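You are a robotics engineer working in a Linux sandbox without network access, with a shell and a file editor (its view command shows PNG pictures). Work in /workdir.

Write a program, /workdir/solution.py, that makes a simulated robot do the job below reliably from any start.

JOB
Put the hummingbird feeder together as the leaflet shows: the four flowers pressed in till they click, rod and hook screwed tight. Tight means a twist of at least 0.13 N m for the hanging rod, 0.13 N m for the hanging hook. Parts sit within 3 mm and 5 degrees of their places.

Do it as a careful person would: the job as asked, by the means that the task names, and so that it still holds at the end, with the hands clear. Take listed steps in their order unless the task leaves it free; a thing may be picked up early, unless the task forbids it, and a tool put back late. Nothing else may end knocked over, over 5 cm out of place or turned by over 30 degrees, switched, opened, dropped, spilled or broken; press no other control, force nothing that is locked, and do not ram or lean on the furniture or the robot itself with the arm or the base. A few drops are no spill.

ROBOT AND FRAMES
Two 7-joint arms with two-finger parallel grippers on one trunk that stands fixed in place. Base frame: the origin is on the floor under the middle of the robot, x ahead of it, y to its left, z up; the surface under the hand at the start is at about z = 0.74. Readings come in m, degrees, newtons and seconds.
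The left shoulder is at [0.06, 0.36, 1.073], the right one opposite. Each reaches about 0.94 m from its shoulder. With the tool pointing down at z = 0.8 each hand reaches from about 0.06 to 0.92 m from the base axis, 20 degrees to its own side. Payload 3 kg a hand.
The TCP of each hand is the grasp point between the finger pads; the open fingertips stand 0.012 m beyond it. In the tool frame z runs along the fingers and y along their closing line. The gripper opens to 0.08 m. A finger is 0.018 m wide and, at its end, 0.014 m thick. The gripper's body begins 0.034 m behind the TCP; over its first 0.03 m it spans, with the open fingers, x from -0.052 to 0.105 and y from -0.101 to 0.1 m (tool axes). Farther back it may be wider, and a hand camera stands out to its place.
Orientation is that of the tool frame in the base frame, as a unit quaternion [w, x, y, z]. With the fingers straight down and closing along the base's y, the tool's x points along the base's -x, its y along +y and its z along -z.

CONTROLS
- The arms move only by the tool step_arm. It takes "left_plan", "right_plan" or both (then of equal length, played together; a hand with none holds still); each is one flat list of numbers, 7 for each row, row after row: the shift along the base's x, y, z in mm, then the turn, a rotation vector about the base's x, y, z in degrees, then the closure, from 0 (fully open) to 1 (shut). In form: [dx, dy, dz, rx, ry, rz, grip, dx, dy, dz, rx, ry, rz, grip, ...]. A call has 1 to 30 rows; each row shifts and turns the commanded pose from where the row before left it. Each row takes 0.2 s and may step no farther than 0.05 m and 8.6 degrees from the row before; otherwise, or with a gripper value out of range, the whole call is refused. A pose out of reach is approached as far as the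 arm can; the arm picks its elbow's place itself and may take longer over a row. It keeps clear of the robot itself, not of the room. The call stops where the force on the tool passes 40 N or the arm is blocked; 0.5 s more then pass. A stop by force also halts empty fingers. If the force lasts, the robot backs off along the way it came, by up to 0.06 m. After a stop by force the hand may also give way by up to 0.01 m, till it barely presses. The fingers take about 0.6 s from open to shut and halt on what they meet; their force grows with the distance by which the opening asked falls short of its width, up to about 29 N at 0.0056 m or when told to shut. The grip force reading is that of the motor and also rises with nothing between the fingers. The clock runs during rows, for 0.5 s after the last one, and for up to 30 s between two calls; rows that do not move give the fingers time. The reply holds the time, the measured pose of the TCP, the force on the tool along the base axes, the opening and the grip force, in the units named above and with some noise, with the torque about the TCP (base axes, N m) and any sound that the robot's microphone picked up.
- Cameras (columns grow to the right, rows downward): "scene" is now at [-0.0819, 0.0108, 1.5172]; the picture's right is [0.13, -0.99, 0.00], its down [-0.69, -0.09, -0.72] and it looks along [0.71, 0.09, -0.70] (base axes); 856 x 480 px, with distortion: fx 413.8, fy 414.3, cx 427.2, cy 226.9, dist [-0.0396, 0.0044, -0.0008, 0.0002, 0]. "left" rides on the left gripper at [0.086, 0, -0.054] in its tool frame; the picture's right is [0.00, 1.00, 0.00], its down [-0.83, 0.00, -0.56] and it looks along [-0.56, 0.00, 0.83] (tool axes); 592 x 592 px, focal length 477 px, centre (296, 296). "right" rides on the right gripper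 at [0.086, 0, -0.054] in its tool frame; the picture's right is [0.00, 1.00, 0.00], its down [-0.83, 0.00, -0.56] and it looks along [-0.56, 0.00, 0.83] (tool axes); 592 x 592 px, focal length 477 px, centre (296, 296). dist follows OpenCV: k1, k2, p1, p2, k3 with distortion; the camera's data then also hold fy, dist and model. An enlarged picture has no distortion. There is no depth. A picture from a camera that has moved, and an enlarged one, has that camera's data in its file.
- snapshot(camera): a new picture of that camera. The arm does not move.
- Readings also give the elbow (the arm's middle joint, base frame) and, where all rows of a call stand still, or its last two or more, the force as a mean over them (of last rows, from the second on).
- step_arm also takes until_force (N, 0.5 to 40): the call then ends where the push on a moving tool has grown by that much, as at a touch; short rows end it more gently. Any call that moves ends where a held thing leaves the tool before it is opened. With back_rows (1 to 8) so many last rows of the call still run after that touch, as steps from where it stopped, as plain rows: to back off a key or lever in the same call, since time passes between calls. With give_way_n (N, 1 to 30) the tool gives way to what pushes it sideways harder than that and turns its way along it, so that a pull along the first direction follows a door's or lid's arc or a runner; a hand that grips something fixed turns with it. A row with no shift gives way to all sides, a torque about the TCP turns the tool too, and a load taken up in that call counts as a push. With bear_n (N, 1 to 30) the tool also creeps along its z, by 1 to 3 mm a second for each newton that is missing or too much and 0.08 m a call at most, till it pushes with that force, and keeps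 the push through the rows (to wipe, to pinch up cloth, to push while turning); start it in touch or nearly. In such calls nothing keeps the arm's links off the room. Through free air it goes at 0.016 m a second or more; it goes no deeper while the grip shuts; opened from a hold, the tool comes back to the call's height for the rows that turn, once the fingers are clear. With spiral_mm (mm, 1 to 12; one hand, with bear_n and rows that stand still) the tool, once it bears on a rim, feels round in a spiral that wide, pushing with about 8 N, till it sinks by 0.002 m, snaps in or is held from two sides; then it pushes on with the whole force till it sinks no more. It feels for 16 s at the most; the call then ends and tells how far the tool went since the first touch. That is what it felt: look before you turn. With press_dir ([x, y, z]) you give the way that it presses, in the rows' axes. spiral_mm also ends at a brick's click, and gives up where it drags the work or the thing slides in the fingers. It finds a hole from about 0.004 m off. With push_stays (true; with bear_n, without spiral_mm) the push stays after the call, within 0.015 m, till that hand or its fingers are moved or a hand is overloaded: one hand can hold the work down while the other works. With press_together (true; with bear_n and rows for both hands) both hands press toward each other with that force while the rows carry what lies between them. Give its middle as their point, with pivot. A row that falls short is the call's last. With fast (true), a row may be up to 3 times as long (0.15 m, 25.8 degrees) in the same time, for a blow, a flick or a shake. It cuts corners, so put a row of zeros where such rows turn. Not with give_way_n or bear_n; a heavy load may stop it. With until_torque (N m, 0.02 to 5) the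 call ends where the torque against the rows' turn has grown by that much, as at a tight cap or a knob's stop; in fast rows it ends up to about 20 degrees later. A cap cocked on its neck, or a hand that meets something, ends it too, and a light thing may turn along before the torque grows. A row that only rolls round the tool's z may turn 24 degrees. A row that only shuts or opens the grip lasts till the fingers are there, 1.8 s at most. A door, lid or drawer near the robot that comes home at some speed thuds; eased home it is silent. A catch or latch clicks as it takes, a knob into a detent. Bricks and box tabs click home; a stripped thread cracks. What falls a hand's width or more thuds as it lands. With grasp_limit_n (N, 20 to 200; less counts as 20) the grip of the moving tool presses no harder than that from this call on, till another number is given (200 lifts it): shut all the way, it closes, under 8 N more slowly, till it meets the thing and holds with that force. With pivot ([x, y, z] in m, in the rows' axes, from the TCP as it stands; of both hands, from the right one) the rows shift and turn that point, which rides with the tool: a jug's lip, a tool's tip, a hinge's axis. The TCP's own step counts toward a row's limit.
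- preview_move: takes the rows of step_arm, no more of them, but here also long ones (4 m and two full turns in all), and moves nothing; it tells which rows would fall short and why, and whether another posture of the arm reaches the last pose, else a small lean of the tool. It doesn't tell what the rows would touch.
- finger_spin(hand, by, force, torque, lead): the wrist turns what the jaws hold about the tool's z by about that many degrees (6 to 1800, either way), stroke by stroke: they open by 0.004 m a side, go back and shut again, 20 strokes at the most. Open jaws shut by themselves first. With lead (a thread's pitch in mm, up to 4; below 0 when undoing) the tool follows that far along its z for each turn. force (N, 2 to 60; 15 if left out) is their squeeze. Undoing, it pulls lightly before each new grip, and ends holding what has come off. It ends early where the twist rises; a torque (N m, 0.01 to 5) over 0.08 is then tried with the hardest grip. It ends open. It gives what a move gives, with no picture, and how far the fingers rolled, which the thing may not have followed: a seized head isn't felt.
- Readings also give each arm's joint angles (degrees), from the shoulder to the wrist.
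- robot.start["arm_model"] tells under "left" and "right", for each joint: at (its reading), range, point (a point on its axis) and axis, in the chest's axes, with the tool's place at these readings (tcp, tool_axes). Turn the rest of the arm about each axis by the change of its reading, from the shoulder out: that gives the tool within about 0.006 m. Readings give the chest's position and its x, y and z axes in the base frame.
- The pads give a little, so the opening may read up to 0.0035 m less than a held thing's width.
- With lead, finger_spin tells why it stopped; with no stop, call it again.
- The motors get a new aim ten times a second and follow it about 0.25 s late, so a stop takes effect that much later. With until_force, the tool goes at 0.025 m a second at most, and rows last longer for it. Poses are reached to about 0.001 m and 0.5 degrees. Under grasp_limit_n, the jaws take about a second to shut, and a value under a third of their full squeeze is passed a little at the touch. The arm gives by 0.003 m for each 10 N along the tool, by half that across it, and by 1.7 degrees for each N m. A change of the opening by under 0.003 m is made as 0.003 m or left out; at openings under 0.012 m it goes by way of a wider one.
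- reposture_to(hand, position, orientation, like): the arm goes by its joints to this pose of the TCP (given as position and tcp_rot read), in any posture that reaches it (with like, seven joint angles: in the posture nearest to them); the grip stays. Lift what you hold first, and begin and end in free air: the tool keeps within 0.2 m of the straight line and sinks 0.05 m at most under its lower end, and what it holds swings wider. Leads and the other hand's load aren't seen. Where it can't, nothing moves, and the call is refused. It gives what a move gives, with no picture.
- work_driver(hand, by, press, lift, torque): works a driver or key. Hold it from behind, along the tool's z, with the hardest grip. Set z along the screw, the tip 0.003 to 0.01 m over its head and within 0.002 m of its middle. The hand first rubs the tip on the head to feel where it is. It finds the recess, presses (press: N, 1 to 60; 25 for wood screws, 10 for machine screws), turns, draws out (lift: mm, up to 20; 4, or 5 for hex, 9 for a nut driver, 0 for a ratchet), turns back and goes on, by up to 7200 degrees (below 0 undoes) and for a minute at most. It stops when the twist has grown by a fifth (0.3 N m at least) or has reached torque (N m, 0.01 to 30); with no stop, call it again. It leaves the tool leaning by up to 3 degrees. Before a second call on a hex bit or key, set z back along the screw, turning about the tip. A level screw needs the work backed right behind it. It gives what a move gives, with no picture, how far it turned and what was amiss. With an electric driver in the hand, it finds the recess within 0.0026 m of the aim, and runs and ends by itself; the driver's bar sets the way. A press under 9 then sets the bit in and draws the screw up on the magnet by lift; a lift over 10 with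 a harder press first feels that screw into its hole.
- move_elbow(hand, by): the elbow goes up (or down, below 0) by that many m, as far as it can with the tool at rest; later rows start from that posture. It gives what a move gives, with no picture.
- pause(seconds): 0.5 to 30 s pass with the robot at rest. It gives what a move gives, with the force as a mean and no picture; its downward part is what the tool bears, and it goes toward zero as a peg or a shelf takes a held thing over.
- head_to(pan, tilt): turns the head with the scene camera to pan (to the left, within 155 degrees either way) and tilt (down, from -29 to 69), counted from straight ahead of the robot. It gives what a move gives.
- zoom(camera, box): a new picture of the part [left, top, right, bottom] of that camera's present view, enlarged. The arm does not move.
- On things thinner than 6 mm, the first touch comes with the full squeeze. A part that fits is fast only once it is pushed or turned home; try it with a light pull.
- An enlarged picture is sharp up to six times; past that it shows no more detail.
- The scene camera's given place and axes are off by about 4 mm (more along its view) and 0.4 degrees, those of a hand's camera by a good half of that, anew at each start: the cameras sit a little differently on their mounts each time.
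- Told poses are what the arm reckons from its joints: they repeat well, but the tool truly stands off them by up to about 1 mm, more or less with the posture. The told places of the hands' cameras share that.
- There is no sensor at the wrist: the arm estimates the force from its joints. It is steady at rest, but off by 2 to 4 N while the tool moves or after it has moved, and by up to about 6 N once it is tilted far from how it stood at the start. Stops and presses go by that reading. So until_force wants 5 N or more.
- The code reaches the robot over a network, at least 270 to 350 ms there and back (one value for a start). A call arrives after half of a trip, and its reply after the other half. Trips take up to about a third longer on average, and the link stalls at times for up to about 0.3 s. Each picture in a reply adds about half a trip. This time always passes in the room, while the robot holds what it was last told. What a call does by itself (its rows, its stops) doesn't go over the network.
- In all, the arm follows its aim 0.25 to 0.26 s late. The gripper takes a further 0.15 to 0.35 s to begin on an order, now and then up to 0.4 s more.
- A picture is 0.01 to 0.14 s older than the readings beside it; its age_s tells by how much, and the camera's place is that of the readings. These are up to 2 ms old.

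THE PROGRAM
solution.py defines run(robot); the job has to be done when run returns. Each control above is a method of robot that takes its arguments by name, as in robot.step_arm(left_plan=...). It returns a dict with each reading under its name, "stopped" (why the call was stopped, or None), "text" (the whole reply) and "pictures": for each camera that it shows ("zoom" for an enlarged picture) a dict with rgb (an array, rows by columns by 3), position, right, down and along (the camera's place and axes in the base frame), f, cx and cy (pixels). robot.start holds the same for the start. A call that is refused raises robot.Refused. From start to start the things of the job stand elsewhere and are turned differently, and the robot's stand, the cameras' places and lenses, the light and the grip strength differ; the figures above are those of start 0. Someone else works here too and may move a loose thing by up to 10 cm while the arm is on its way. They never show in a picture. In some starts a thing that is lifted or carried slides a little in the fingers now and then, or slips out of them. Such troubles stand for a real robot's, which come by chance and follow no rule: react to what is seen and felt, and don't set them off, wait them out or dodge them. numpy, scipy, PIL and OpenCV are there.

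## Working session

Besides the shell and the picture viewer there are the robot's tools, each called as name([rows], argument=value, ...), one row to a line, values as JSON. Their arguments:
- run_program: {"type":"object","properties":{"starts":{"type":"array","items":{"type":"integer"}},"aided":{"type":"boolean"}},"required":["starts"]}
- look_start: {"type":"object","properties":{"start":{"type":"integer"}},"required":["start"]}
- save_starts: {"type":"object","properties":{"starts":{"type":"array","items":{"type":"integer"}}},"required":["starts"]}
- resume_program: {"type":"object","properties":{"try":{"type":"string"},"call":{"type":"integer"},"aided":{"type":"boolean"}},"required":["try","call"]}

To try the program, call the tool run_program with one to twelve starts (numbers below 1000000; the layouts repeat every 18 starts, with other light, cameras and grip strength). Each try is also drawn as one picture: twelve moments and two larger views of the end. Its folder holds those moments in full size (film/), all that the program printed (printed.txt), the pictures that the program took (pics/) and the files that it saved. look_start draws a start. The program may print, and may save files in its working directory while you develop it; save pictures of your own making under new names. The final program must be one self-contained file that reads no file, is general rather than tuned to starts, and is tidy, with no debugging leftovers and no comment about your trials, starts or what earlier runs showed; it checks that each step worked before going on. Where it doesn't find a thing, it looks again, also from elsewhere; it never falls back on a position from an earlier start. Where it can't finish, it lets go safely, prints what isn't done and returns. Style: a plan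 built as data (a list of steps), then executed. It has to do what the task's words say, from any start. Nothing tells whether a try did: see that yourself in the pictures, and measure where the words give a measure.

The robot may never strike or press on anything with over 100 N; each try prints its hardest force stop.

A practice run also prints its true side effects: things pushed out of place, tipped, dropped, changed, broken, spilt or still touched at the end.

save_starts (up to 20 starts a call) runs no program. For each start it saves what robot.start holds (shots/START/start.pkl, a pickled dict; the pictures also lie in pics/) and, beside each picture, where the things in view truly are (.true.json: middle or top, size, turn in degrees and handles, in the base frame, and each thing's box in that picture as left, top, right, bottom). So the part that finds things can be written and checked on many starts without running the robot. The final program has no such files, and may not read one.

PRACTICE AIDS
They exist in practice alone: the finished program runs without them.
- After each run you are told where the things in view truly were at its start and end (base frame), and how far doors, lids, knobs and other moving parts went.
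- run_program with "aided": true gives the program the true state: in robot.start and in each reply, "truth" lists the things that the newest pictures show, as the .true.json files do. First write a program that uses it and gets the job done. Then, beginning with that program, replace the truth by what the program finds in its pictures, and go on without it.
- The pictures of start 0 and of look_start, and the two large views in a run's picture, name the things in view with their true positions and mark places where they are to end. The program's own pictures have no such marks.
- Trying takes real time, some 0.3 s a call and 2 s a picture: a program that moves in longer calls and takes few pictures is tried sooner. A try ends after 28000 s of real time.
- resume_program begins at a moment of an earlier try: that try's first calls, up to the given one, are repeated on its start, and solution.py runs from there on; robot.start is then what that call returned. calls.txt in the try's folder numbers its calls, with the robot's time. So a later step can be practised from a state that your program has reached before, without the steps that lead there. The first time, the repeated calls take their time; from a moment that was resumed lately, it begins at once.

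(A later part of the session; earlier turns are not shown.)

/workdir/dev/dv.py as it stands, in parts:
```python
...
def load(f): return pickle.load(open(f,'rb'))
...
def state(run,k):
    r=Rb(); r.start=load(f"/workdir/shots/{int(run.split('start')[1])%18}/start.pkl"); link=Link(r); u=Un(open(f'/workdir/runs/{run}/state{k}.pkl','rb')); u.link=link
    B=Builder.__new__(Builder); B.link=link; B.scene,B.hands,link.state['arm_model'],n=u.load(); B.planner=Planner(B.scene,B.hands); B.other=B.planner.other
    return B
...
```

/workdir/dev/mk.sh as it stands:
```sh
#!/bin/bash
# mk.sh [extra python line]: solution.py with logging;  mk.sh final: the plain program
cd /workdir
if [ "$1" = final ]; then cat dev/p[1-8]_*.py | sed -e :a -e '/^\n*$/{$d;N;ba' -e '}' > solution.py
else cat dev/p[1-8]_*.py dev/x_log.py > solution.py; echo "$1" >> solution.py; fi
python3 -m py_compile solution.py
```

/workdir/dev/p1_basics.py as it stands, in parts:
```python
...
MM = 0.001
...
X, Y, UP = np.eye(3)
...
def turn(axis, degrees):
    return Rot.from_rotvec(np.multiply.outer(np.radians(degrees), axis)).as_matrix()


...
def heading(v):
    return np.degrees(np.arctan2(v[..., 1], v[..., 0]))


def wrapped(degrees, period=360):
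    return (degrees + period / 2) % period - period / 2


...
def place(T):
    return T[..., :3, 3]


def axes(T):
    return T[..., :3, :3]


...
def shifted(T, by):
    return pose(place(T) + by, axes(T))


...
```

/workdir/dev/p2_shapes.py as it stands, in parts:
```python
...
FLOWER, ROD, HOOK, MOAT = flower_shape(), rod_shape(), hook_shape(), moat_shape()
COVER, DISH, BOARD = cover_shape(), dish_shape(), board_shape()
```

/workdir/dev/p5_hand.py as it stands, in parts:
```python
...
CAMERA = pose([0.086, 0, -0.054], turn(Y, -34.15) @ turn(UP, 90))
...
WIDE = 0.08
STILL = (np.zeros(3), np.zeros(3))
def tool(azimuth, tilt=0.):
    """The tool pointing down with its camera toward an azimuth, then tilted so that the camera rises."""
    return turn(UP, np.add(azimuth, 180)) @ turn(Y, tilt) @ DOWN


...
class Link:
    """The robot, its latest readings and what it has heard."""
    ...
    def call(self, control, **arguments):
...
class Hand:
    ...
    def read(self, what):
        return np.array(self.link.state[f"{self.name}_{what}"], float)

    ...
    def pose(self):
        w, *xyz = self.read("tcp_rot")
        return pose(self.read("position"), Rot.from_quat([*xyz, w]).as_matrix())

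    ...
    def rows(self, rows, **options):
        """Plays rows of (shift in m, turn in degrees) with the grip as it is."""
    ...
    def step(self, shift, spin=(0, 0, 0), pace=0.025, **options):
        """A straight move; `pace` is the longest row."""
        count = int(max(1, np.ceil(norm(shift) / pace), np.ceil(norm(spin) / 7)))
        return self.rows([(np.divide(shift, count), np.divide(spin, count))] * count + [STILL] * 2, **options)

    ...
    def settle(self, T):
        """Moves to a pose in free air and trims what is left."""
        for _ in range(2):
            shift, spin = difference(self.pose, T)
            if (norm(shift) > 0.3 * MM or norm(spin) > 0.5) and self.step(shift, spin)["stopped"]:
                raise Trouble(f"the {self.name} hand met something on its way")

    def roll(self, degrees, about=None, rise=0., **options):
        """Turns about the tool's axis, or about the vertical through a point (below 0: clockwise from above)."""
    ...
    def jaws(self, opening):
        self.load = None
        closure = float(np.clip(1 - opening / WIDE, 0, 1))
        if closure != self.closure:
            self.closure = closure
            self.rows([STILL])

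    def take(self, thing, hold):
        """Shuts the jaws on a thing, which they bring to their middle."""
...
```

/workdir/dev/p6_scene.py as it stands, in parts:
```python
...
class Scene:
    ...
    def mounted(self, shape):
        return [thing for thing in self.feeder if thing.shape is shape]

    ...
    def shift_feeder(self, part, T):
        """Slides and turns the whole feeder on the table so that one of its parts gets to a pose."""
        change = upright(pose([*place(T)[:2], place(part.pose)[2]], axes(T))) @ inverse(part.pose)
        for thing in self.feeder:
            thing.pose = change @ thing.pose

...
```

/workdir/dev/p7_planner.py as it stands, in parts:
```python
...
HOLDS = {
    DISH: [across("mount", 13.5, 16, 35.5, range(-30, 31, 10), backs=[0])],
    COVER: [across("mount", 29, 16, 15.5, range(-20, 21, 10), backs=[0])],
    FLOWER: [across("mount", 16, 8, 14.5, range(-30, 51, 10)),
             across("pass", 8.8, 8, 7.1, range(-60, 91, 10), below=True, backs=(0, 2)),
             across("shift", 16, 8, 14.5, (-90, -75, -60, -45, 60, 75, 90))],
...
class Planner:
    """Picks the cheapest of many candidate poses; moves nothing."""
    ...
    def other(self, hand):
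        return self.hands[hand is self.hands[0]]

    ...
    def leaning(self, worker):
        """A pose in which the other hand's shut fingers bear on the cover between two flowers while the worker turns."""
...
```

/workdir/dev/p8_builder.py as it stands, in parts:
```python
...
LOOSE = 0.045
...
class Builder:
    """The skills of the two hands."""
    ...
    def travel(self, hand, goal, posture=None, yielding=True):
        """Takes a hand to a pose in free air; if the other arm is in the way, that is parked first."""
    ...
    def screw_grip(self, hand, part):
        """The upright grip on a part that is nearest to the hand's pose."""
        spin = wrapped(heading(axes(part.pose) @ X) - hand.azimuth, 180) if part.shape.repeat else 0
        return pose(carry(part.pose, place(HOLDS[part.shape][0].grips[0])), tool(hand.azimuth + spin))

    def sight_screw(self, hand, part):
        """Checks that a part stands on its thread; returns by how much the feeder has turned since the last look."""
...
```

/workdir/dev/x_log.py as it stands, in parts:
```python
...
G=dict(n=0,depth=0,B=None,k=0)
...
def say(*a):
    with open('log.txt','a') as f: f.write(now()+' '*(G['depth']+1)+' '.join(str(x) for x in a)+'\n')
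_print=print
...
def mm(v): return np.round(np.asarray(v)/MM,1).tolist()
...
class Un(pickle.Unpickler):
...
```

```bash
cd /workdir; ls runs/030_start1 | tail -60 | tr '\n' ' '; ls runs/030_start1/film runs/030_start1/pics | tail -70 | tr '\n' ' '
```

```text
printed.txt solution.py state0.pkl state1.pkl state2.pkl state3.pkl state4.pkl state5.pkl state6.pkl state7.pkl state8.pkl v0031_sight_dish.jpg v0064_sight_dish.jpg v0076_sight_dish.jpg v0083_sight_cover.jpg v0089_sight_cover.jpg v0095_compare_cover.jpg v0102_sight_cover.jpg v0109_sight_flower.jpg v0115_sight_flower.jpg v0123_compare_flower.jpg v0136_sight_flower.jpg v0141_sight_flower.jpg v0148_compare_flower.jpg v0161_sight_flower.jpg v0167_sight_flower.jpg v0172_sight_flower.jpg v0173_sight_flower.jpg v0186_compare_flower.jpg v0200_sight_flower.jpg v0206_sight_flower.jpg v0213_compare_flower.jpg v0226_sight_rod.jpg v0232_sight_rod.jpg v0240_compare_rod.jpg v0252_sight_rod.jpg v0260_sight_rod.jpg v0267_sight_rod.jpg v0274_sight_rod.jpg v0281_sight_rod.jpg v0288_sight_rod.jpg v0295_sight_rod.jpg v0302_sight_rod.jpg v0309_sight_rod.jpg v0316_sight_rod.jpg v0323_sight_rod.jpg v0330_sight_rod.jpg v0337_sight_rod.jpg v0442_sight_moat.jpg v0447_sight_moat.jpg v0454_compare_moat.jpg v0461_sight_moat.jpg v0468_sight_hook.jpg v0474_sight_hook.jpg v0478_compare_hook.jpg v0482_compare_hook.jpg v0494_sight_hook.jpg v0502_sight_hook.jpg v0509_sight_hook.jpg v0557_sight_hook.jpg 604_zoom.json 604_zoom.png 605_zoom.json 605_zoom.png 606_zoom.json 606_zoom.png 609_zoom.json 609_zoom.png 612_left.json 612_left.png 613_right.json 613_right.png 614_zoom.json 614_zoom.png 615_zoom.json 615_zoom.png 616_zoom.json 616_zoom.png 617_zoom.json 617_zoom.png 618_zoom.json 618_zoom.png 619_zoom.json 619_zoom.png 620_zoom.json 620_zoom.png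 621_zoom.json 621_zoom.png 622_left.json 622_left.png 623_right.json 623_right.png 624_zoom.json 624_zoom.png 625_zoom.json 625_zoom.png 626_zoom.json 626_zoom.png 627_zoom.json 627_zoom.png 628_zoom.json 628_zoom.png 629_zoom.json 629_zoom.png 630_zoom.json 630_zoom.png 631_zoom.json 631_zoom.png 632_left.json 632_left.png 633_right.json 633_right.png 634_zoom.json 634_zoom.png 636_zoom.json 636_zoom.png 637_zoom.json 637_zoom.png 638_zoom.json 638_zoom.png 639_zoom.json 639_zoom.png 640_zoom.json 640_zoom.png 641_zoom.json 641_zoom.png 642_zoom.json 642_zoom.png 643_scene.json 643_scene.png 
```

```bash
cd /workdir; python3 - <<'E'
import cv2,numpy as np
d='runs/030_start1/'
a=[cv2.imread(d+n) for n in ('v0494_sight_hook.jpg','v0502_sight_hook.jpg','v0509_sight_hook.jpg')]
b=cv2.imread(d+'v0482_compare_hook.jpg'); c=cv2.imread(d+'v0330_sight_rod.jpg')
im=np.vstack([np.hstack(a),np.hstack([b,c])])
cv2.imwrite('v.png',cv2.resize(im,None,fx=.85,fy=.85))
E
sed -n '/===== 8/,$p' runs/030_start14/log.txt | cut -c1-200 | tail -32; for s in 0 5; do echo; grep -e stroke -e twist -e leaning -e TRUTH -e '##' -e '=====' runs/030_start$s/log.txt | sed -n '/===== 6/,$p' | cut -c1-130; done
```

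```text
[ 674 1173.9]  compare hook 0.87 0.70 part [647.1, 235.3, 934.7] t7.0 h23 by [-0.5, -0.1, -0.6] base [648.5, 235.4, 791.3] t0.1 h159 by [0.8, 0.3, -0.7]
[ 678 1178.3]  compare hook 0.84 0.71 part [648.3, 235.7, 934.5] t0.5 h23 by [-0.0, -0.0, -0.1] base [648.7, 235.0, 791.2] t0.1 h158 by [0.1, -0.4, -0.8]
[ 682 1186.1]    ~ step_arm left {'until_force': 6} stopped in row 1 (left hand): force F [-0.7, -0.2, 1.8] at [646.9, 234.6, 970.4]
[ 682 1186.1] insert  -> load [649.3, 235.5, 916.4] t0.0 h24 seat [648.8, 235.1, 911.0] t0.0 h24
[ 682 1186.1] start_thread left
[ 682 1186.1]  park right
[ 683 1189.5]   travel right -> [449.2, -450.2, 1020.1] t0 az180 q[-10, -22, -3, 150, -1, 52, -12]
[ 686 1201.0] come_over hook
[ 686 1201.0]  park right
[ 686 1201.0]   travel right -> [449.5, -450.0, 1020.0] t0 az180 q[-10, -22, -3, 150, -1, 52, -12]
[ 689 1209.7]  travel left -> [649.0, 236.9, 1019.3] t0 az154 q[9, 12, 3, 111, -1, 57, -14]
[ 690 1209.7]  sight left hook 0.87 moved(tool) [0.0, 0.4, -0.6] 0.5deg [649.9, 236.9, 916.2] t0.7 h154
[ 692 1214.2] run_down left hook
[ 694 1217.3]   take hook -> 3.4
[ 698 1225.5]   sight left hook 0.87 moved(tool) [-0.0, 0.6, 0.4] 0.2deg [650.6, 237.0, 915.4] t0.4 h20
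[ 699 1225.5]  stroke left hook -> 135 push 7 spin 0.5 part [650.6, 237.0, 915.4] t0.0 h20 spare 240 az -160
[ 701 1230.3]   take hook -> 3.6
[ 705 1239.5]   sight left hook 0.76 moved(tool) [-0.0, -0.1, 0.3] 1.1deg [651.7, 238.0, 914.7] t1.2 h154
[ 706 1239.5]  stroke left hook -> 225 push 7 spin -2.5 part [651.7, 238.0, 914.7] t0.0 h154 spare 198 az 155
[ 708 1244.0]   take hook -> 3.4
[ 712 1252.1]   sight left hook 0.83 moved(tool) [-0.3, 0.4, 0.3] 0.3deg [652.7, 238.8, 914.1] t0.5 h19
[ 713 1252.1]  stroke left hook -> 135 push 7 spin -0.5 part [652.7, 238.8, 914.1] t0.0 h19 spare 239 az -161
[ 715 1257.1]   take hook -> 3.6
[ 719 1265.2]   sight left hook 0.79 moved(tool) [-0.1, 0.7, -0.7] 0.9deg [652.8, 238.9, 914.6] t0.2 h-116
[ 720 1265.2]  stroke left hook -> 135 push 7 spin -0.5 part [652.8, 238.9, 914.6] t0.0 h-116 spare 284 az -116
[ 722 1269.5]   take hook -> 3.4
[ 726 1278.7]   sight left hook 0.81 moved(tool) [-0.6, -0.2, 0.2] 0.4deg [653.5, 239.2, 913.4] t0.1 h19
[ 727 1278.7]  stroke left hook -> 225 push 7 spin 0.0 part [653.5, 239.2, 913.4] t0.0 h19 spare 240 az -161
[ 729 1283.3]   take hook -> 3.6
[ 733 1291.6]   sight left hook 0.79 moved(tool) [0.1, 0.2, -0.5] 0.3deg [653.3, 238.8, 913.6] t0.7 h-115
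[ 734 1291.6]  stroke left hook -> 135 push 7 spin -1.0 part [653.3, 238.8, 913.6] t0.0 h-115 spare 285 az -115
[ 736 1296.4]   take hook -> 3.6

[ 201  343.4] ===== 6 screw the rod on
[ 240  421.2]  stroke right rod -> 225 push 7 spin -0.5 part [550.0, 118.9, 796.8] t0.0 h-97 spare 213 az -39
[ 247  433.2]  stroke right rod -> 135 push 7 spin -0.5 part [549.9, 119.1, 796.9] t0.0 h145 spare 253 az 7
[ 254  445.8]  stroke right rod -> 225 push 7 spin -0.5 part [550.7, 118.7, 796.0] t0.0 h-95 spare 210 az -39
[ 261  457.4]  stroke right rod -> 135 push 7 spin -2.5 part [550.9, 119.5, 795.8] t0.0 h130 spare 250 az 6
[ 268  470.1]  stroke right rod -> 225 push 7 spin 0.0 part [550.9, 120.6, 794.9] t0.0 h-108 spare 208 az -39
[ 275  482.2]  stroke right rod -> 135 push 7 spin -0.5 part [550.8, 120.7, 794.7] t0.0 h116 spare 249 az 6
[ 282  495.3]  stroke right rod -> 225 push 7 spin -1.0 part [551.3, 121.9, 794.0] t0.0 h-109 spare 206 az -39
[ 289  507.3]  stroke right rod -> 135 push 7 spin -1.0 part [551.7, 122.4, 793.8] t0.0 h131 spare 247 az 6
[ 296  520.1]  stroke right rod -> 225 push 7 spin -0.5 part [552.0, 123.5, 793.1] t0.0 h-108 spare 205 az -39
[ 303  532.2]  stroke right rod -> 135 push 7 spin -1.0 part [552.1, 123.2, 792.8] t0.0 h116 spare 245 az 7
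[ 310  545.3]  stroke right rod -> 225 push 7 spin -27.0 part [552.0, 123.2, 790.9] t0.0 h-108 spare 204 az -39
[ 317  554.5]  stroke right rod -> 31 push 7 spin -31.0 part [551.8, 125.1, 791.2] t0.0 h-139 spare 175 az -70
[ 318  557.1]  leaning right -> cost 2.0
[ 340  596.2]  twist  -> -0.004
[ 353  613.9]  twist  -> 0.021
[ 367  634.3]  twist  -> -0.002
[ 380  652.5]  twist  -> 0.053
[ 394  673.1]  twist  -> 0.104
[ 407  690.9]  twist  -> 0.004
[ 418  711.4]  stroke right rod -> 132 push 7 spin -44.5 part [552.1, 126.2, 791.5] t0.0 h68 spare 187 az -55
[ 425  720.6]  stroke right rod -> 15 push 7 spin -15.0 part [551.9, 126.7, 791.6] t0.0 h40 spare 174 az -70
[ 426  723.4]  leaning right -> cost 4.5
[ 446  758.8]  twist  -> -0.077
[ 459  776.6]  twist  -> -0.106
[ 473  796.9]  twist  -> -0.052
[ 486  814.7]  twist  -> -0.048
[ 500  835.0]  twist  -> 0.208
[ 513  852.8]  twist  -> 0.054
[ 525  877.0]  stroke right rod -> 131 push 7 spin -43.5 part [548.8, 131.3, 791.0] t0.0 h-107 spare 188 az -55
[ 532  886.4]  stroke right rod -> 15 push 7 spin -15.0 part [549.9, 132.2, 790.9] t0.0 h-135 spare 174 az -70
[ 534  890.5]  leaning right -> cost 2.7
[ 554  925.0]  twist  -> -0.160
[ 567  942.9]  twist  -> -0.047
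[ 581  963.4]  twist  -> -0.136
[ 594  981.2]  twist  -> -0.178
[ 608 1001.5]  twist  -> 0.037
[ 621 1019.4]  twist  -> -0.114
[ 627 1031.6] ## screw the rod on: the rod does not get tight
[ 654 1075.3]  stroke right rod -> 225 push 7 spin -39.0 part [548.3, 134.1, 790.3] t0.0 h-23 spare 199 az -51
[ 661 1084.6]  stroke right rod -> 19 push 7 spin -19.0 part [549.1, 134.4, 790.7] t0.0 h-43 spare 182 az -70
[ 663 1088.7]  leaning right -> cost 2.1
[ 685 1127.9]  twist  -> -0.033
[ 698 1145.7]  twist  -> 0.048
[ 712 1166.4]  twist  -> -0.197
[ 725 1184.6]  twist  -> -0.037
[ 739 1205.1]  twist  -> -0.070
[ 752 1222.9]  twist  -> -0.066
[ 764 1247.2]  stroke right rod -> 135 push 7 spin 42.0 part [549.0, 138.5, 790.8] t0.0 h132 spare 191 az -59
[ 771 1256.6]  stroke right rod -> 11 push 7 spin -12.0 part [550.1, 139.3, 791.2] t0.0 h106 spare 179 az -70
[ 773 1260.8]  leaning right -> cost 4.7
[ 794 1298.0]  twist  -> 0.023

[ 232  387.7] ===== 6 screw the rod on
[ 271  471.2]  stroke right rod -> 225 push 7 spin -3.0 part [559.8, 172.1, 796.1] t0.0 h113 spare 200 az -48
[ 278  483.1]  stroke right rod -> 135 push 7 spin -1.0 part [559.7, 172.6, 796.3] t0.0 h-24 spare 241 az -3
[ 285  496.3]  stroke right rod -> 225 push 7 spin -1.0 part [559.9, 173.2, 795.8] t0.0 h111 spare 198 az -48
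[ 292  507.7]  stroke right rod -> 135 push 7 spin -0.5 part [559.4, 173.8, 795.5] t0.0 h-10 spare 239 az -3
[ 299  519.6]  stroke right rod -> 135 push 7 spin -0.5 part [560.0, 173.5, 795.0] t0.0 h-146 spare 280 az 42
[ 306  532.9]  stroke right rod -> 225 push 7 spin -1.0 part [560.2, 173.1, 794.4] t0.0 h5 spare 237 az -3
[ 313  545.1]  stroke right rod -> 135 push 7 spin -1.5 part [560.3, 173.9, 794.1] t0.0 h-145 spare 279 az 42
[ 320  557.7]  stroke right rod -> 225 push 7 spin -0.5 part [561.2, 173.6, 792.8] t0.0 h-12 spare 236 az -3
[ 327  569.6]  stroke right rod -> 135 push 7 spin 0.0 part [561.1, 173.4, 792.8] t0.0 h-133 spare 278 az 42
[ 334  582.8]  stroke right rod -> 225 push 7 spin 0.0 part [561.3, 174.0, 792.1] t0.0 h1 spare 236 az -3
[ 341  594.8]  stroke right rod -> 135 push 7 spin -1.0 part [561.1, 173.5, 792.0] t0.0 h-150 spare 278 az 42
[ 348  607.5]  stroke right rod -> 225 push 7 spin 31.5 part [560.1, 174.4, 791.8] t0.0 h-32 spare 235 az -3
[ 355  617.2]  stroke right rod -> 67 push 7 spin 24.5 part [561.3, 174.6, 791.7] t0.0 h-84 spare 173 az -70
[ 356  619.8]  leaning right -> cost 4.6
[ 378  658.6]  twist  -> -0.024
[ 391  675.9]  twist  -> 0.013
[ 405  696.1]  twist  -> 0.098
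[ 418  713.7]  twist  -> 0.132
[ 432  733.1]  twist  -> 0.061
[ 445  750.6]  twist  -> 0.011
[ 457  774.0]  stroke right rod -> 130 push 7 spin -41.0 part [559.6, 178.7, 792.0] t0.0 h99 spare 188 az -54
[ 464  783.2]  stroke right rod -> 16 push 7 spin -16.0 part [560.1, 180.0, 791.9] t0.0 h67 spare 173 az -70
[ 466  787.2]  leaning right -> cost 3.0
[ 487  824.5]  twist  -> 0.020
[ 500  842.3]  twist  -> -0.058
[ 514  862.2]  twist  -> -0.010
[ 527  879.6]  twist  -> -0.069
[ 541  899.7]  twist  -> -0.010
[ 554  917.2]  twist  -> 0.027
[ 566  940.7]  stroke right rod -> 129 push 7 spin -36.5 part [560.5, 180.0, 791.2] t0.0 h-83 spare 188 az -53
[ 573  949.7]  stroke right rod -> 17 push 7 spin -17.0 part [560.7, 181.2, 791.7] t0.0 h-101 spare 172 az -70
[ 575  953.6]  leaning right -> cost 2.6
[ 595  987.2]  twist  -> 0.084
[ 608 1004.7]  twist  -> 0.141
[ 622 1024.8]  twist  -> 0.004
[ 635 1042.6]  twist  -> 0.063
[ 649 1062.6]  twist  -> 0.088
[ 662 1080.0]  twist  -> 0.083
[ 666 1090.0] ## screw the rod on: the rod does not get tight
[ 693 1133.9]  stroke right rod -> 225 push 7 spin -43.5 part [560.2, 181.6, 792.0] t0.0 h0 spare 204 az -45
[ 700 1143.1]  stroke right rod -> 25 push 7 spin -24.0 part [560.3, 182.8, 792.1] t0.0 h-24 spare 180 az -70
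[ 702 1147.0]  leaning right -> cost 4.8
[ 724 1186.4]  twist  -> 0.203
[ 737 1203.8]  twist  -> 0.157
[ 751 1223.8]  twist  -> 0.133
[ 764 1241.2]  twist  -> 0.094
[ 778 1261.4]  twist  -> 0.160
[ 791 1278.9]  twist  -> 0.142
```

View /workdir/v.png

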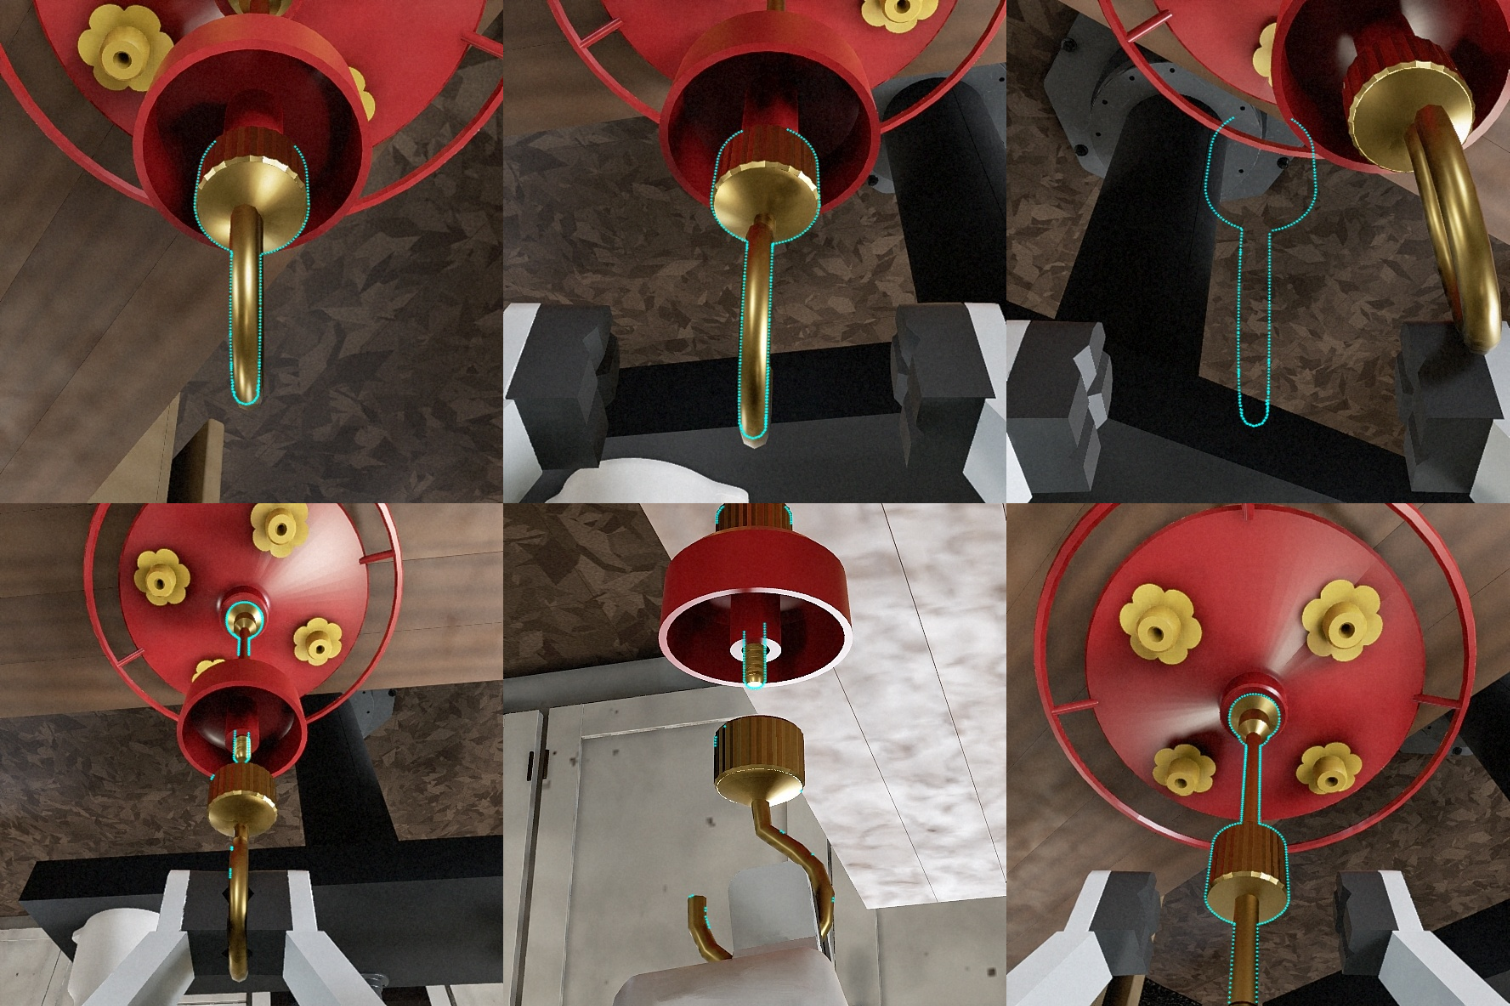

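```bash
cd /workdir; sed -n '344,352p;486,510p' runs/030_start1/calls.txt | cut -c1-260; ls runs/030_start1 | grep -v -e '^[dv]0' | tr '\n' ' '; cat dev/e1.py | head -50
```

```text
344 614.6 s step_arm
345 617.3 s step_arm
346 618.8 s step_arm
347 620.8 s step_arm
348 622.6 s step_arm
349 624.8 s step_arm
350 627.0 s step_arm
351 628.4 s pause
352 629.8 s pause
486 844.2 s step_arm
487 847.9 s reposture_to
488 854.9 s step_arm
489 857.5 s step_arm
490 859.2 s step_arm
491 861.1 s step_arm
492 866.3 s reposture_to
493 868.0 s step_arm
494 868.4 s zoom
495 869.1 s snapshot
496 872.5 s step_arm
497 873.9 s step_arm
498 875.6 s step_arm
499 878.3 s step_arm
500 880.4 s step_arm
501 883.5 s step_arm
502 883.8 s zoom
503 884.5 s snapshot
504 886.2 s step_arm
505 888.5 s step_arm
506 891.1 s step_arm
507 893.6 s step_arm
508 896.5 s step_arm
509 897.0 s zoom
510 898.9 s step_arm
calls.txt film film.png log.txt pics printed.txt solution.py state0.pkl state1.pkl state2.pkl state3.pkl state4.pkl state5.pkl state6.pkl state7.pkl state8.pkl RESUME=('/workdir/runs/027_start1',6)
def tz(hand,tag):
    hand.look(); hand.link.call('pause',seconds=.5); T=hand.link.state['truth']
    r=[t for t in T if 'rod' in t['name']][0]; c=[t for t in T if 'cover' in t['name']][0]
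    say(tag,'rod',mm(r['centre']),r['yaw'],r['tilt'],'cover',c['yaw'],'hand',mm(place(hand.pose)),round(hand.azimuth),'F',hand.read('force'),hand.opening)
def run_down(self,hand,part):
    hold=HOLDS[ROD][0]
    for name,up,per,opts in (('asis',0,23,dict(bear_n=7)),('high',5,23,dict(bear_n=7)),('nobear',0,23,{}),('slow',0,10,dict(bear_n=7)),('nobear high',5,23,{}),('bear3',5,23,dict(bear_n=3))):
        hand.settle(shifted(self.screw_grip(hand,part),UP*up*MM)); tz(hand,name+' start')
        hand.jaws(0); tz(hand,'  shut')
        n=int(np.ceil(180/per)); hand.rows([(0*X,-UP*180/n)]*n+[STILL],**opts); tz(hand,'  turned')
        hand.jaws(.045); tz(hand,'  open')
        hand.roll(180); tz(hand,'  back')
        self.sight_screw(hand,part)
    raise SystemExit
Builder.run_down=run_down
```

View /workdir/runs/030_start0/film.png

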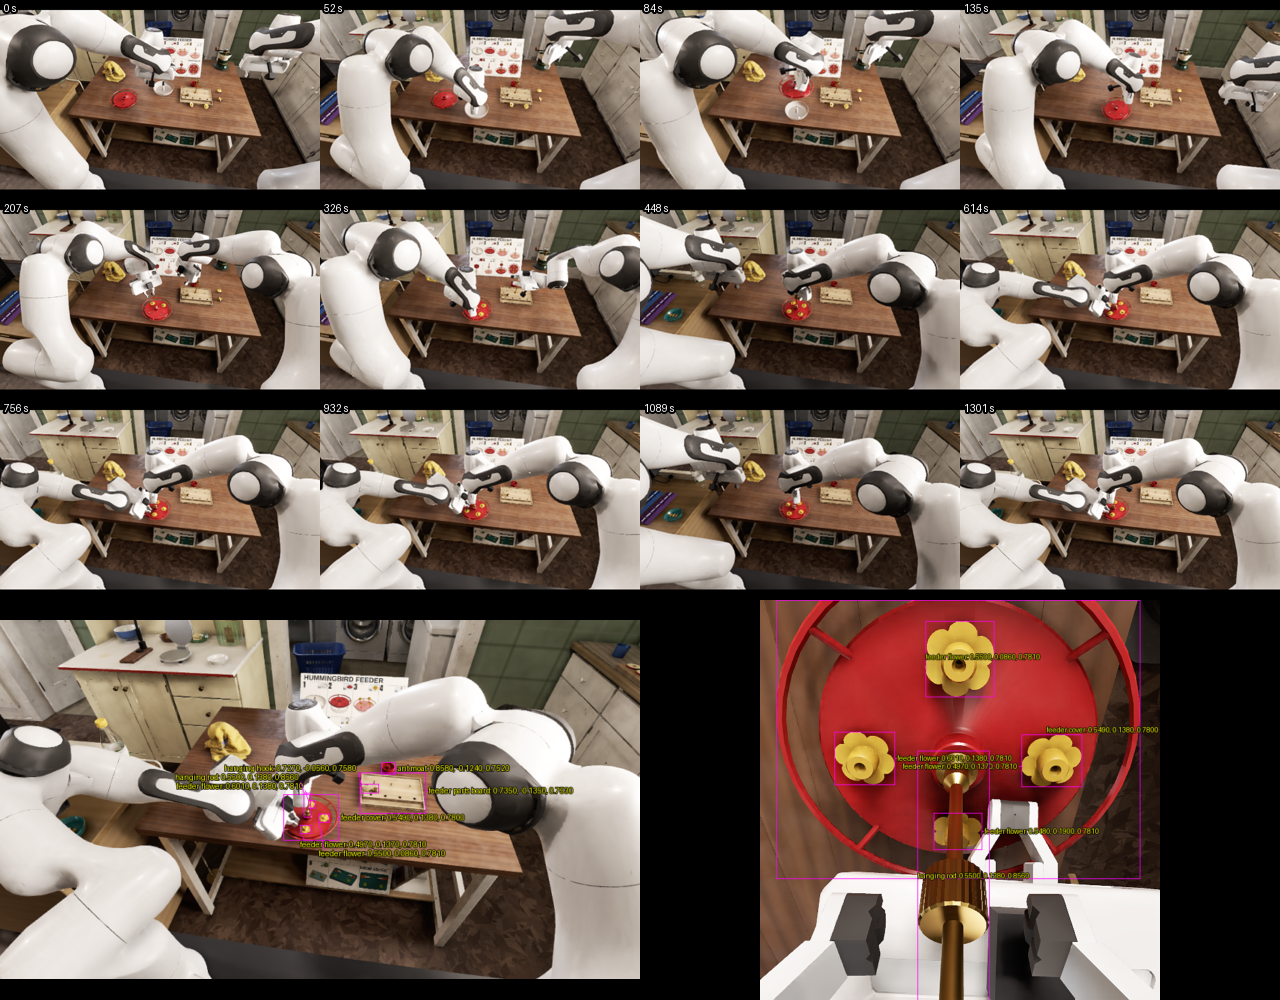

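```bash
cd /workdir; grep -n -A14 '^\[ 317' runs/030_start0/log.txt | cut -c1-200 | head -24
cat > dev/e_common.py <<'E'
def T_(B,cams=('scene',)):
    out={}
    for c in cams:
        B.link.call('snapshot',camera=c); B.link.call('pause',seconds=.5)
        for t in B.link.state['truth']: out[t['name'].split()[-1]]=t
    return out
def wake(robot,run,k,mounted=()):
    link=Link(robot); u=Un(open(f'/workdir/runs/{run}/state{k}.pkl','rb')); u.link=link
    B=Builder.__new__(Builder); B.link=link; B.scene,B.hands,link.state['arm_model'],G['n']=u.load(); G['B']=B
    B.planner=Planner(B.scene,B.hands); B.other=B.planner.other; link.call('pause',seconds=.5)
    for h in B.hands: h.closure=1-min(h.opening,WIDE)/WIDE; h.load=None
    t=T_(B,('left','right','scene')); sc=B.scene; cover=sc.mounted(COVER)[0]
    sc.shift_feeder(cover,pose(t['cover']['centre'],turn(UP,t['cover']['yaw'])))
    for shape,z in mounted:
        th=next(x for x in sc.loose if x.shape is shape); sc.loose.remove(th)
        th.pose=pose([*place(cover.pose)[:2],z],turn(UP,t[shape.name]['yaw'])); sc.feeder.append(th)
    return B
def tell(B,hand,tag,n=3):
    t=T_(B,(hand.name,'scene')); q=[B.link.call('pause',seconds=.5) for _ in range(n)]
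    y={k:t[k]['yaw'] if k in t else np.nan for k in ('hook','rod','cover','dish')}
    say(f"{tag:12s} az {hand.azimuth:7.1f} hook {y['hook']} rod {y['rod']} cover {y['cover']} dish {y['dish']} rod-dish {wrapped(y['rod']-y['dish'])} hook-rod {wrapped(y['hook']-y['rod'])} at {mm(t['cover']['centre'])[:2]} Tz",[r[hand.name+'_wrist_torque'][2] for r in q],'F',hand.read('force'),'other',B.other(hand).read('force'),f'open {hand.opening/MM:.1f} z {place(hand.pose)[2]/MM:.1f}')
E
cat > dev/e3.py <<'E'
def run(robot):
  try:
    B=wake(robot,'030_start0',6,[(ROD,.792)]); hand=B.hands[1]; helper=B.hands[0]; part=B.scene.mounted(ROD)[0]
    tell(B,hand,'start'); hand.jaws(LOOSE); B.sight_screw(hand,part); hand.settle(B.screw_grip(hand,part))
    lean=B.planner.leaning(hand)
    aside = shifted(lean.pose, turn(UP, heading(axes(lean.pose) @ X)) @ [0.15, 0, 0.09])
    helper.jaws(0); B.travel(helper, aside, lean.posture, yielding=False)
    helper.settle(shifted(lean.pose, UP * 0.014)); tell(B,hand,'helper above')
    helper.step(-UP * 0.02, until_force=6); tell(B,hand,'touch')
    r=helper.rows([STILL] * 4, bear_n=25, push_stays=True, press_dir=[0, 0, -1]); say(r['text']); tell(B,hand,'bear')
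    hand.take(part,HOLDS[ROD][0]); tell(B,hand,'shut')
    for i in range(9):
        hand.rows([(0*X,-UP*3)]*2); tell(B,hand,'turn')
    hand.jaws(LOOSE); tell(B,hand,'open')
    hand.take(part,HOLDS[ROD][0]); tell(B,hand,'shut')
    r=hand.rows([(0*X,-UP*2)]*15,until_torque=.25); say(r['text']); tell(B,hand,'until')
    hand.jaws(LOOSE); tell(B,hand,'open')
  except SystemExit: pass
  except Exception: _print(traceback.format_exc()[-900:])
LIMIT=9999
E
dev/mk.sh "$(cat dev/e_common.py dev/e3.py)"
```

```text
210:[ 317  554.5]  stroke right rod -> 31 push 7 spin -31.0 part [551.8, 125.1, 791.2] t0.0 h-139 spare 175 az -70
211-[ 318  557.1]  leaning right -> cost 2.0
212-[ 322  568.1]  travel left -> [551.9, 321.3, 885.6] t44 az85 q[-87, 70, 77, 132, -35, 48, -80]
213-[ 325  574.3]    ~ step_arm left {'until_force': 6} stopped in row 3 (left hand): force F [0.1, -1.2, 1.0] at [540.5, 171.3, 791.8]
214-[ 327  577.9]  take rod -> 20.0
215-[ 340  596.2]  twist  -> -0.004
216-[ 353  613.9]  twist  -> 0.021
217-[ 354  615.9]  take rod -> 20.0
218-[ 367  634.3]  twist  -> -0.002
219-[ 380  652.5]  twist  -> 0.053
220-[ 381  654.7]  take rod -> 19.8
221-[ 394  673.1]  twist  -> 0.104
222-[ 407  690.9]  twist  -> 0.004
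223-[ 409  695.0]  park left
224-[ 411  701.1]   travel left -> [450.1, 449.8, 1020.2] t0 az180 q[-10, -22, -3, 150, -2, 52, -12]
```

resume_program(try="030_start0", call=317, aided=true)

```text
start 0: the program ran to its end; ended at 753 s after 160 calls; force stops 0; side effects: hf cover is still touched; picture: runs/031_start0/film.png
truly, at the start (base frame, m): nectar dish middle [0.768, 0.102, 0.772], turned -135.0 degrees; feeder cover middle [0.633, 0.36, 0.752], turned -82.0 degrees; ant moat middle [0.858, -0.124, 0.752], turned -72.0 degrees; feeder flower middle [0.641, -0.103, 0.751], turned -128.0 degrees; feeder flower middle [0.718, -0.304, 0.753], turned 149.0 degrees; feeder flower middle [0.639, -0.201, 0.751], turned -6.0 degrees; feeder flower middle [0.81, -0.309, 0.751], turned 44.0 degrees; hanging rod middle [0.767, -0.135, 0.812], turned -90.0 degrees; hanging hook middle [0.727, -0.056, 0.758], turned 161.0 degrees; feeder parts board middle [0.735, -0.135, 0.753], turned -90.0 degrees
truly, at the end (base frame, m): feeder cover middle [0.549, 0.123, 0.78], turned 149.0 degrees; ant moat middle [0.858, -0.124, 0.752], turned -72.0 degrees; feeder flower middle [0.593, 0.096, 0.781], turned 105.0 degrees; feeder flower middle [0.504, 0.15, 0.781], turned 13.0 degrees; feeder flower middle [0.522, 0.079, 0.781], turned -159.0 degrees; feeder flower middle [0.576, 0.168, 0.781], turned -153.0 degrees; hanging rod middle [0.549, 0.123, 0.856], turned 125.0 degrees; hanging hook middle [0.727, -0.056, 0.758], turned 161.0 degrees; feeder parts board middle [0.735, -0.135, 0.753], turned -90.0 degrees
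```

```bash
cd /workdir; grep -v -e '^left_' -e '^right_' -e '^chest' -e '^head' runs/031_start0/log.txt | cut -c1-260
```

```text
[ 215  573.8] start        az   -70.2 hook 161.0 rod 137.0 cover 153.0 dish nan rod-dish nan hook-rod 24.0 at [551.0, 125.0] Tz [-0.1, -0.1, -0.09] F [-0.2  0.4  1. ] other [ 0.4 -0.6  1.1] open 45.1 z 893.1
[ 217  574.8] sight right rod 0.88 moved(tool) [-0.2, -0.1, 0.4] 0.1deg [551.1, 125.1, 791.6] t0.1 h121
[ 220  579.2] leaning right -> cost 2.2
[ 224  589.9] travel left -> [541.2, 321.5, 884.5] t44 az88 q[-89, 70, 77, 136, -37, 46, -77]
[ 233  602.0] helper above az   -70.2 hook 161.0 rod 137.0 cover 153.0 dish nan rod-dish nan hook-rod 24.0 at [551.0, 125.0] Tz [0.08, 0.08, 0.09] F [-0.1 -0.4  1. ] other [-0.9 -1.1  0.4] open 45.1 z 889.2
[ 234  603.9]   ~ step_arm left {'until_force': 6} stopped in row 2 (left hand): force F [-0.3, -0.7, 1.2] at [536.6, 171.5, 791.9]
[ 241  611.8] touch        az   -70.2 hook 161.0 rod 137.0 cover 153.0 dish nan rod-dish nan hook-rod 24.0 at [551.0, 124.0] Tz [0.09, 0.08, 0.09] F [-0.2 -0.4  0.9] other [-0.2 -0.6  0.9] open 45.1 z 889.2
[ 242  613.4] clock: 613.4
left joints allow a turn about the tool's z of: [160.0, -260.0]
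[ 249  621.4] bear         az   -70.2 hook 161.0 rod 137.0 cover 153.0 dish nan rod-dish nan hook-rod 24.0 at [551.0, 124.0] Tz [0.08, 0.09, 0.09] F [-0.3 -0.3  1. ] other [-3.9  0.5 25.9] open 45.1 z 889.4
[ 250  623.3] take rod -> 20.0
[ 257  631.3] shut         az   -70.2 hook 161.0 rod 137.0 cover 152.0 dish nan rod-dish nan hook-rod 24.0 at [551.0, 124.0] Tz [0.07, 0.11, 0.08] F [1.9 0.4 3.1] other [-3.6  0.1 26. ] open 20.0 z 890.0
[ 265  640.5] turn         az   -76.2 hook 161.0 rod 133.0 cover 152.0 dish nan rod-dish nan hook-rod 28.0 at [551.0, 124.0] Tz [-0.07, -0.09, 0.08] F [0.6 0.  3.9] other [-3.2  0.2 25.9] open 20.0 z 889.9
[ 273  649.7] turn         az   -82.3 hook 161.0 rod 133.0 cover 152.0 dish nan rod-dish nan hook-rod 28.0 at [551.0, 124.0] Tz [-0.08, 0.06, 0.06] F [0.4 1.3 3.2] other [-3.1 -0.1 25.9] open 20.0 z 889.7
[ 281  658.8] turn         az   -88.3 hook 161.0 rod 133.0 cover 152.0 dish nan rod-dish nan hook-rod 28.0 at [551.0, 124.0] Tz [-0.12, -0.06, -0.08] F [ 0.1 -1.   1.3] other [-3.1 -0.2 26.1] open 19.8 z 889.7
[ 289  667.9] turn         az   -94.2 hook 161.0 rod 132.0 cover 151.0 dish nan rod-dish nan hook-rod 29.0 at [550.0, 123.0] Tz [-0.14, 0.01, -0.15] F [-0.3  1.   1.4] other [-2.3 -0.8 25.6] open 19.8 z 889.7
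[ 297  677.1] turn         az  -100.0 hook 161.0 rod 128.0 cover 150.0 dish nan rod-dish nan hook-rod 33.0 at [550.0, 123.0] Tz [0.01, 0.13, 0.11] F [-0.5  0.   1.9] other [-1.9 -0.8 25.4] open 19.8 z 889.7
[ 305  686.2] turn         az  -106.0 hook 161.0 rod 126.0 cover 150.0 dish nan rod-dish nan hook-rod 35.0 at [549.0, 123.0] Tz [0.02, 0.02, 0.0] F [ 0.1 -0.4  1.1] other [-2.2 -0.7 25.8] open 19.8 z 889.9
[ 313  695.4] turn         az  -112.0 hook 161.0 rod 125.0 cover 150.0 dish nan rod-dish nan hook-rod 36.0 at [549.0, 123.0] Tz [-0.03, 0.19, 0.11] F [-0.8  0.4  1.7] other [-2.  -0.5 25.5] open 20.0 z 889.9
[ 321  704.5] turn         az  -118.2 hook 161.0 rod 125.0 cover 149.0 dish nan rod-dish nan hook-rod 36.0 at [549.0, 123.0] Tz [-0.23, -0.18, -0.18] F [0.9 0.4 1.2] other [-2.  -0.5 25.8] open 20.0 z 889.8
[ 329  713.7] turn         az  -124.3 hook 161.0 rod 125.0 cover 149.0 dish nan rod-dish nan hook-rod 36.0 at [549.0, 123.0] Tz [-0.07, -0.04, -0.06] F [ 0.3 -1.9  1.6] other [-2.4  0.1 25.7] open 19.8 z 890.0
[ 337  723.1] open         az  -124.3 hook 161.0 rod 125.0 cover 149.0 dish nan rod-dish nan hook-rod 36.0 at [549.0, 123.0] Tz [-0.03, -0.04, -0.04] F [-1.4  0.5  1.5] other [-1.9 -0.4 25.5] open 44.9 z 889.4
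[ 338  725.2] take rod -> 19.8
[ 345  733.1] shut         az  -124.3 hook 161.0 rod 125.0 cover 149.0 dish nan rod-dish nan hook-rod 36.0 at [549.0, 123.0] Tz [-0.09, -0.11, -0.1] F [1.2 0.2 0.9] other [-2.4 -0.2 25.6] open 19.8 z 889.7
[ 346  734.8]   ~ step_arm right {'until_torque': 0.25} stopped in row 4 (right hand): the torque grew by the amount asked F [0.3, 1.9, 1.3] at [550.6, 124.7, 889.5]
[ 346  734.8] clock: 734.8
right joints allow a turn about the tool's z of: [150.0, -230.0]
stopped in row 4 (right hand): the torque grew by the amount asked; the commanded pose is now the measured one
[ 353  742.7] until        az  -129.1 hook 161.0 rod 125.0 cover 149.0 dish nan rod-dish nan hook-rod 36.0 at [549.0, 123.0] Tz [0.01, -0.03, -0.22] F [0.8 1.9 1.3] other [-2.3 -0.6 25.3] open 19.8 z 889.5
[ 361  752.5] open         az  -129.1 hook 161.0 rod 125.0 cover 149.0 dish nan rod-dish nan hook-rod 36.0 at [549.0, 123.0] Tz [-0.04, -0.04, -0.04] F [-0.7  1.   1.6] other [-2.  -0.5 25.4] open 44.9 z 889.8
```

```bash
cd /workdir; cat >> dev/e_common.py <<'E'
def side_look(B,hand):
    w=B.other(hand); c=place(B.scene.feeder[0].pose); az=100*w.side; R=tool(az,18-44)
    eye=c+UP*.04+turn(UP,az)@turn(Y,-14)@X*.36
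    w.jaws(WIDE); B.travel(w,pose(eye-R@place(CAMERA),R),yielding=False)
def tell(B,hand,tag,r=None):
    r=r or B.link.call('pause',seconds=.5)
    t=T_(B,(B.other(hand).name,))
    y={k:t[k]['yaw'] if k in t else np.nan for k in ('hook','rod','cover','dish')}
    say(f"{tag:10s} az {hand.azimuth:6.1f} cover {y['cover']} dish {y['dish']} rod-dish {wrapped(y['rod']-y['dish'])} hook-rod {wrapped(y['hook']-y['rod'])} at {mm(t['cover']['centre'])[:2]} Tz",r[hand.name+'_wrist_torque'][2],B.link.state[hand.name+'_wrist_torque'][2],'F',r[hand.name+'_force'],f'open {hand.opening/MM:.1f} z {place(hand.pose)[2]/MM:.1f}', 'STOP' if r['stopped'] else '')
E
cat > dev/e3.py <<'E'
def run(robot):
  try:
    B=wake(robot,'030_start0',6,[(ROD,.792)]); hand=B.hands[1]; helper=B.hands[0]; part=B.scene.mounted(ROD)[0]
    side_look(B,hand); hand.jaws(LOOSE); hand.roll(110); B.sight_screw(hand,part); hand.settle(B.screw_grip(hand,part)); tell(B,hand,'start')
    for u in (.05,.05,.1,.03,None,None):
        r=hand.rows([(0*X,-UP*3)]*4,**({'until_torque':u} if u else {})); tell(B,hand,f'free {u}',r)
    for F in (7,15,22,30):
        hand.jaws(LOOSE); hand.roll(40-hand.azimuth,rise=8*MM); B.sight_screw(hand,part); hand.settle(B.screw_grip(hand,part)); tell(B,hand,'at',hand.roll(-10))
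        hand.take(part,HOLDS[ROD][0]); tell(B,hand,'shut')
        tell(B,hand,f'bear {F}',hand.rows([STILL]*5,bear_n=F,push_stays=True))
        for i in range(6):
            tell(B,hand,f'turn {F}',hand.rows([(0*X,-UP*4)]*4,bear_n=F,push_stays=True))
    hand.jaws(LOOSE); tell(B,hand,'open')
  except SystemExit: pass
  except Exception: _print(traceback.format_exc()[-900:])
LIMIT=9999
E
dev/mk.sh "$(cat dev/e_common.py dev/e3.py)"
```

```text
(no output)
```

resume_program(try="030_start0", call=317, aided=true)

```text
start 0: the program ran to its end; ended at 769 s after 175 calls; force stops 1, the hardest at 40 N; side effects: hf rod is still touched; picture: runs/032_start0/film.png
truly, at the start (base frame, m): nectar dish middle [0.768, 0.102, 0.772], turned -135.0 degrees; feeder cover middle [0.633, 0.36, 0.752], turned -82.0 degrees; ant moat middle [0.858, -0.124, 0.752], turned -72.0 degrees; feeder flower middle [0.641, -0.103, 0.751], turned -128.0 degrees; feeder flower middle [0.718, -0.304, 0.753], turned 149.0 degrees; feeder flower middle [0.639, -0.201, 0.751], turned -6.0 degrees; feeder flower middle [0.81, -0.309, 0.751], turned 44.0 degrees; hanging rod middle [0.767, -0.135, 0.812], turned -90.0 degrees; hanging hook middle [0.727, -0.056, 0.758], turned 161.0 degrees; feeder parts board middle [0.735, -0.135, 0.753], turned -90.0 degrees
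truly, at the end (base frame, m): nectar dish middle [0.555, 0.126, 0.772], turned -175.0 degrees; feeder cover middle [0.555, 0.126, 0.78], turned -73.0 degrees; ant moat middle [0.858, -0.124, 0.752], turned -72.0 degrees; feeder flower middle [0.539, 0.176, 0.781], turned -117.0 degrees; feeder flower middle [0.57, 0.076, 0.781], turned 152.0 degrees; feeder flower middle [0.605, 0.141, 0.781], turned -21.0 degrees; feeder flower middle [0.505, 0.111, 0.781], turned -14.0 degrees; hanging rod middle [0.555, 0.126, 0.856], turned -99.0 degrees; hanging hook middle [0.727, -0.056, 0.758], turned 161.0 degrees; feeder parts board middle [0.735, -0.135, 0.753], turned -90.0 degrees; small yellow t-shirt middle [0.912, 0.541, 0.774], its own corners (two of the hem, then the upper outer ends) [[0.912, 0.472, 0.742], [0.912, 0.529, 0.741], [1.006, 0.57, 0.741], [0.83, 0.482, 0.745]], the middle of its top edge [0.917, 0.632, 0.741], 21% lying open
```

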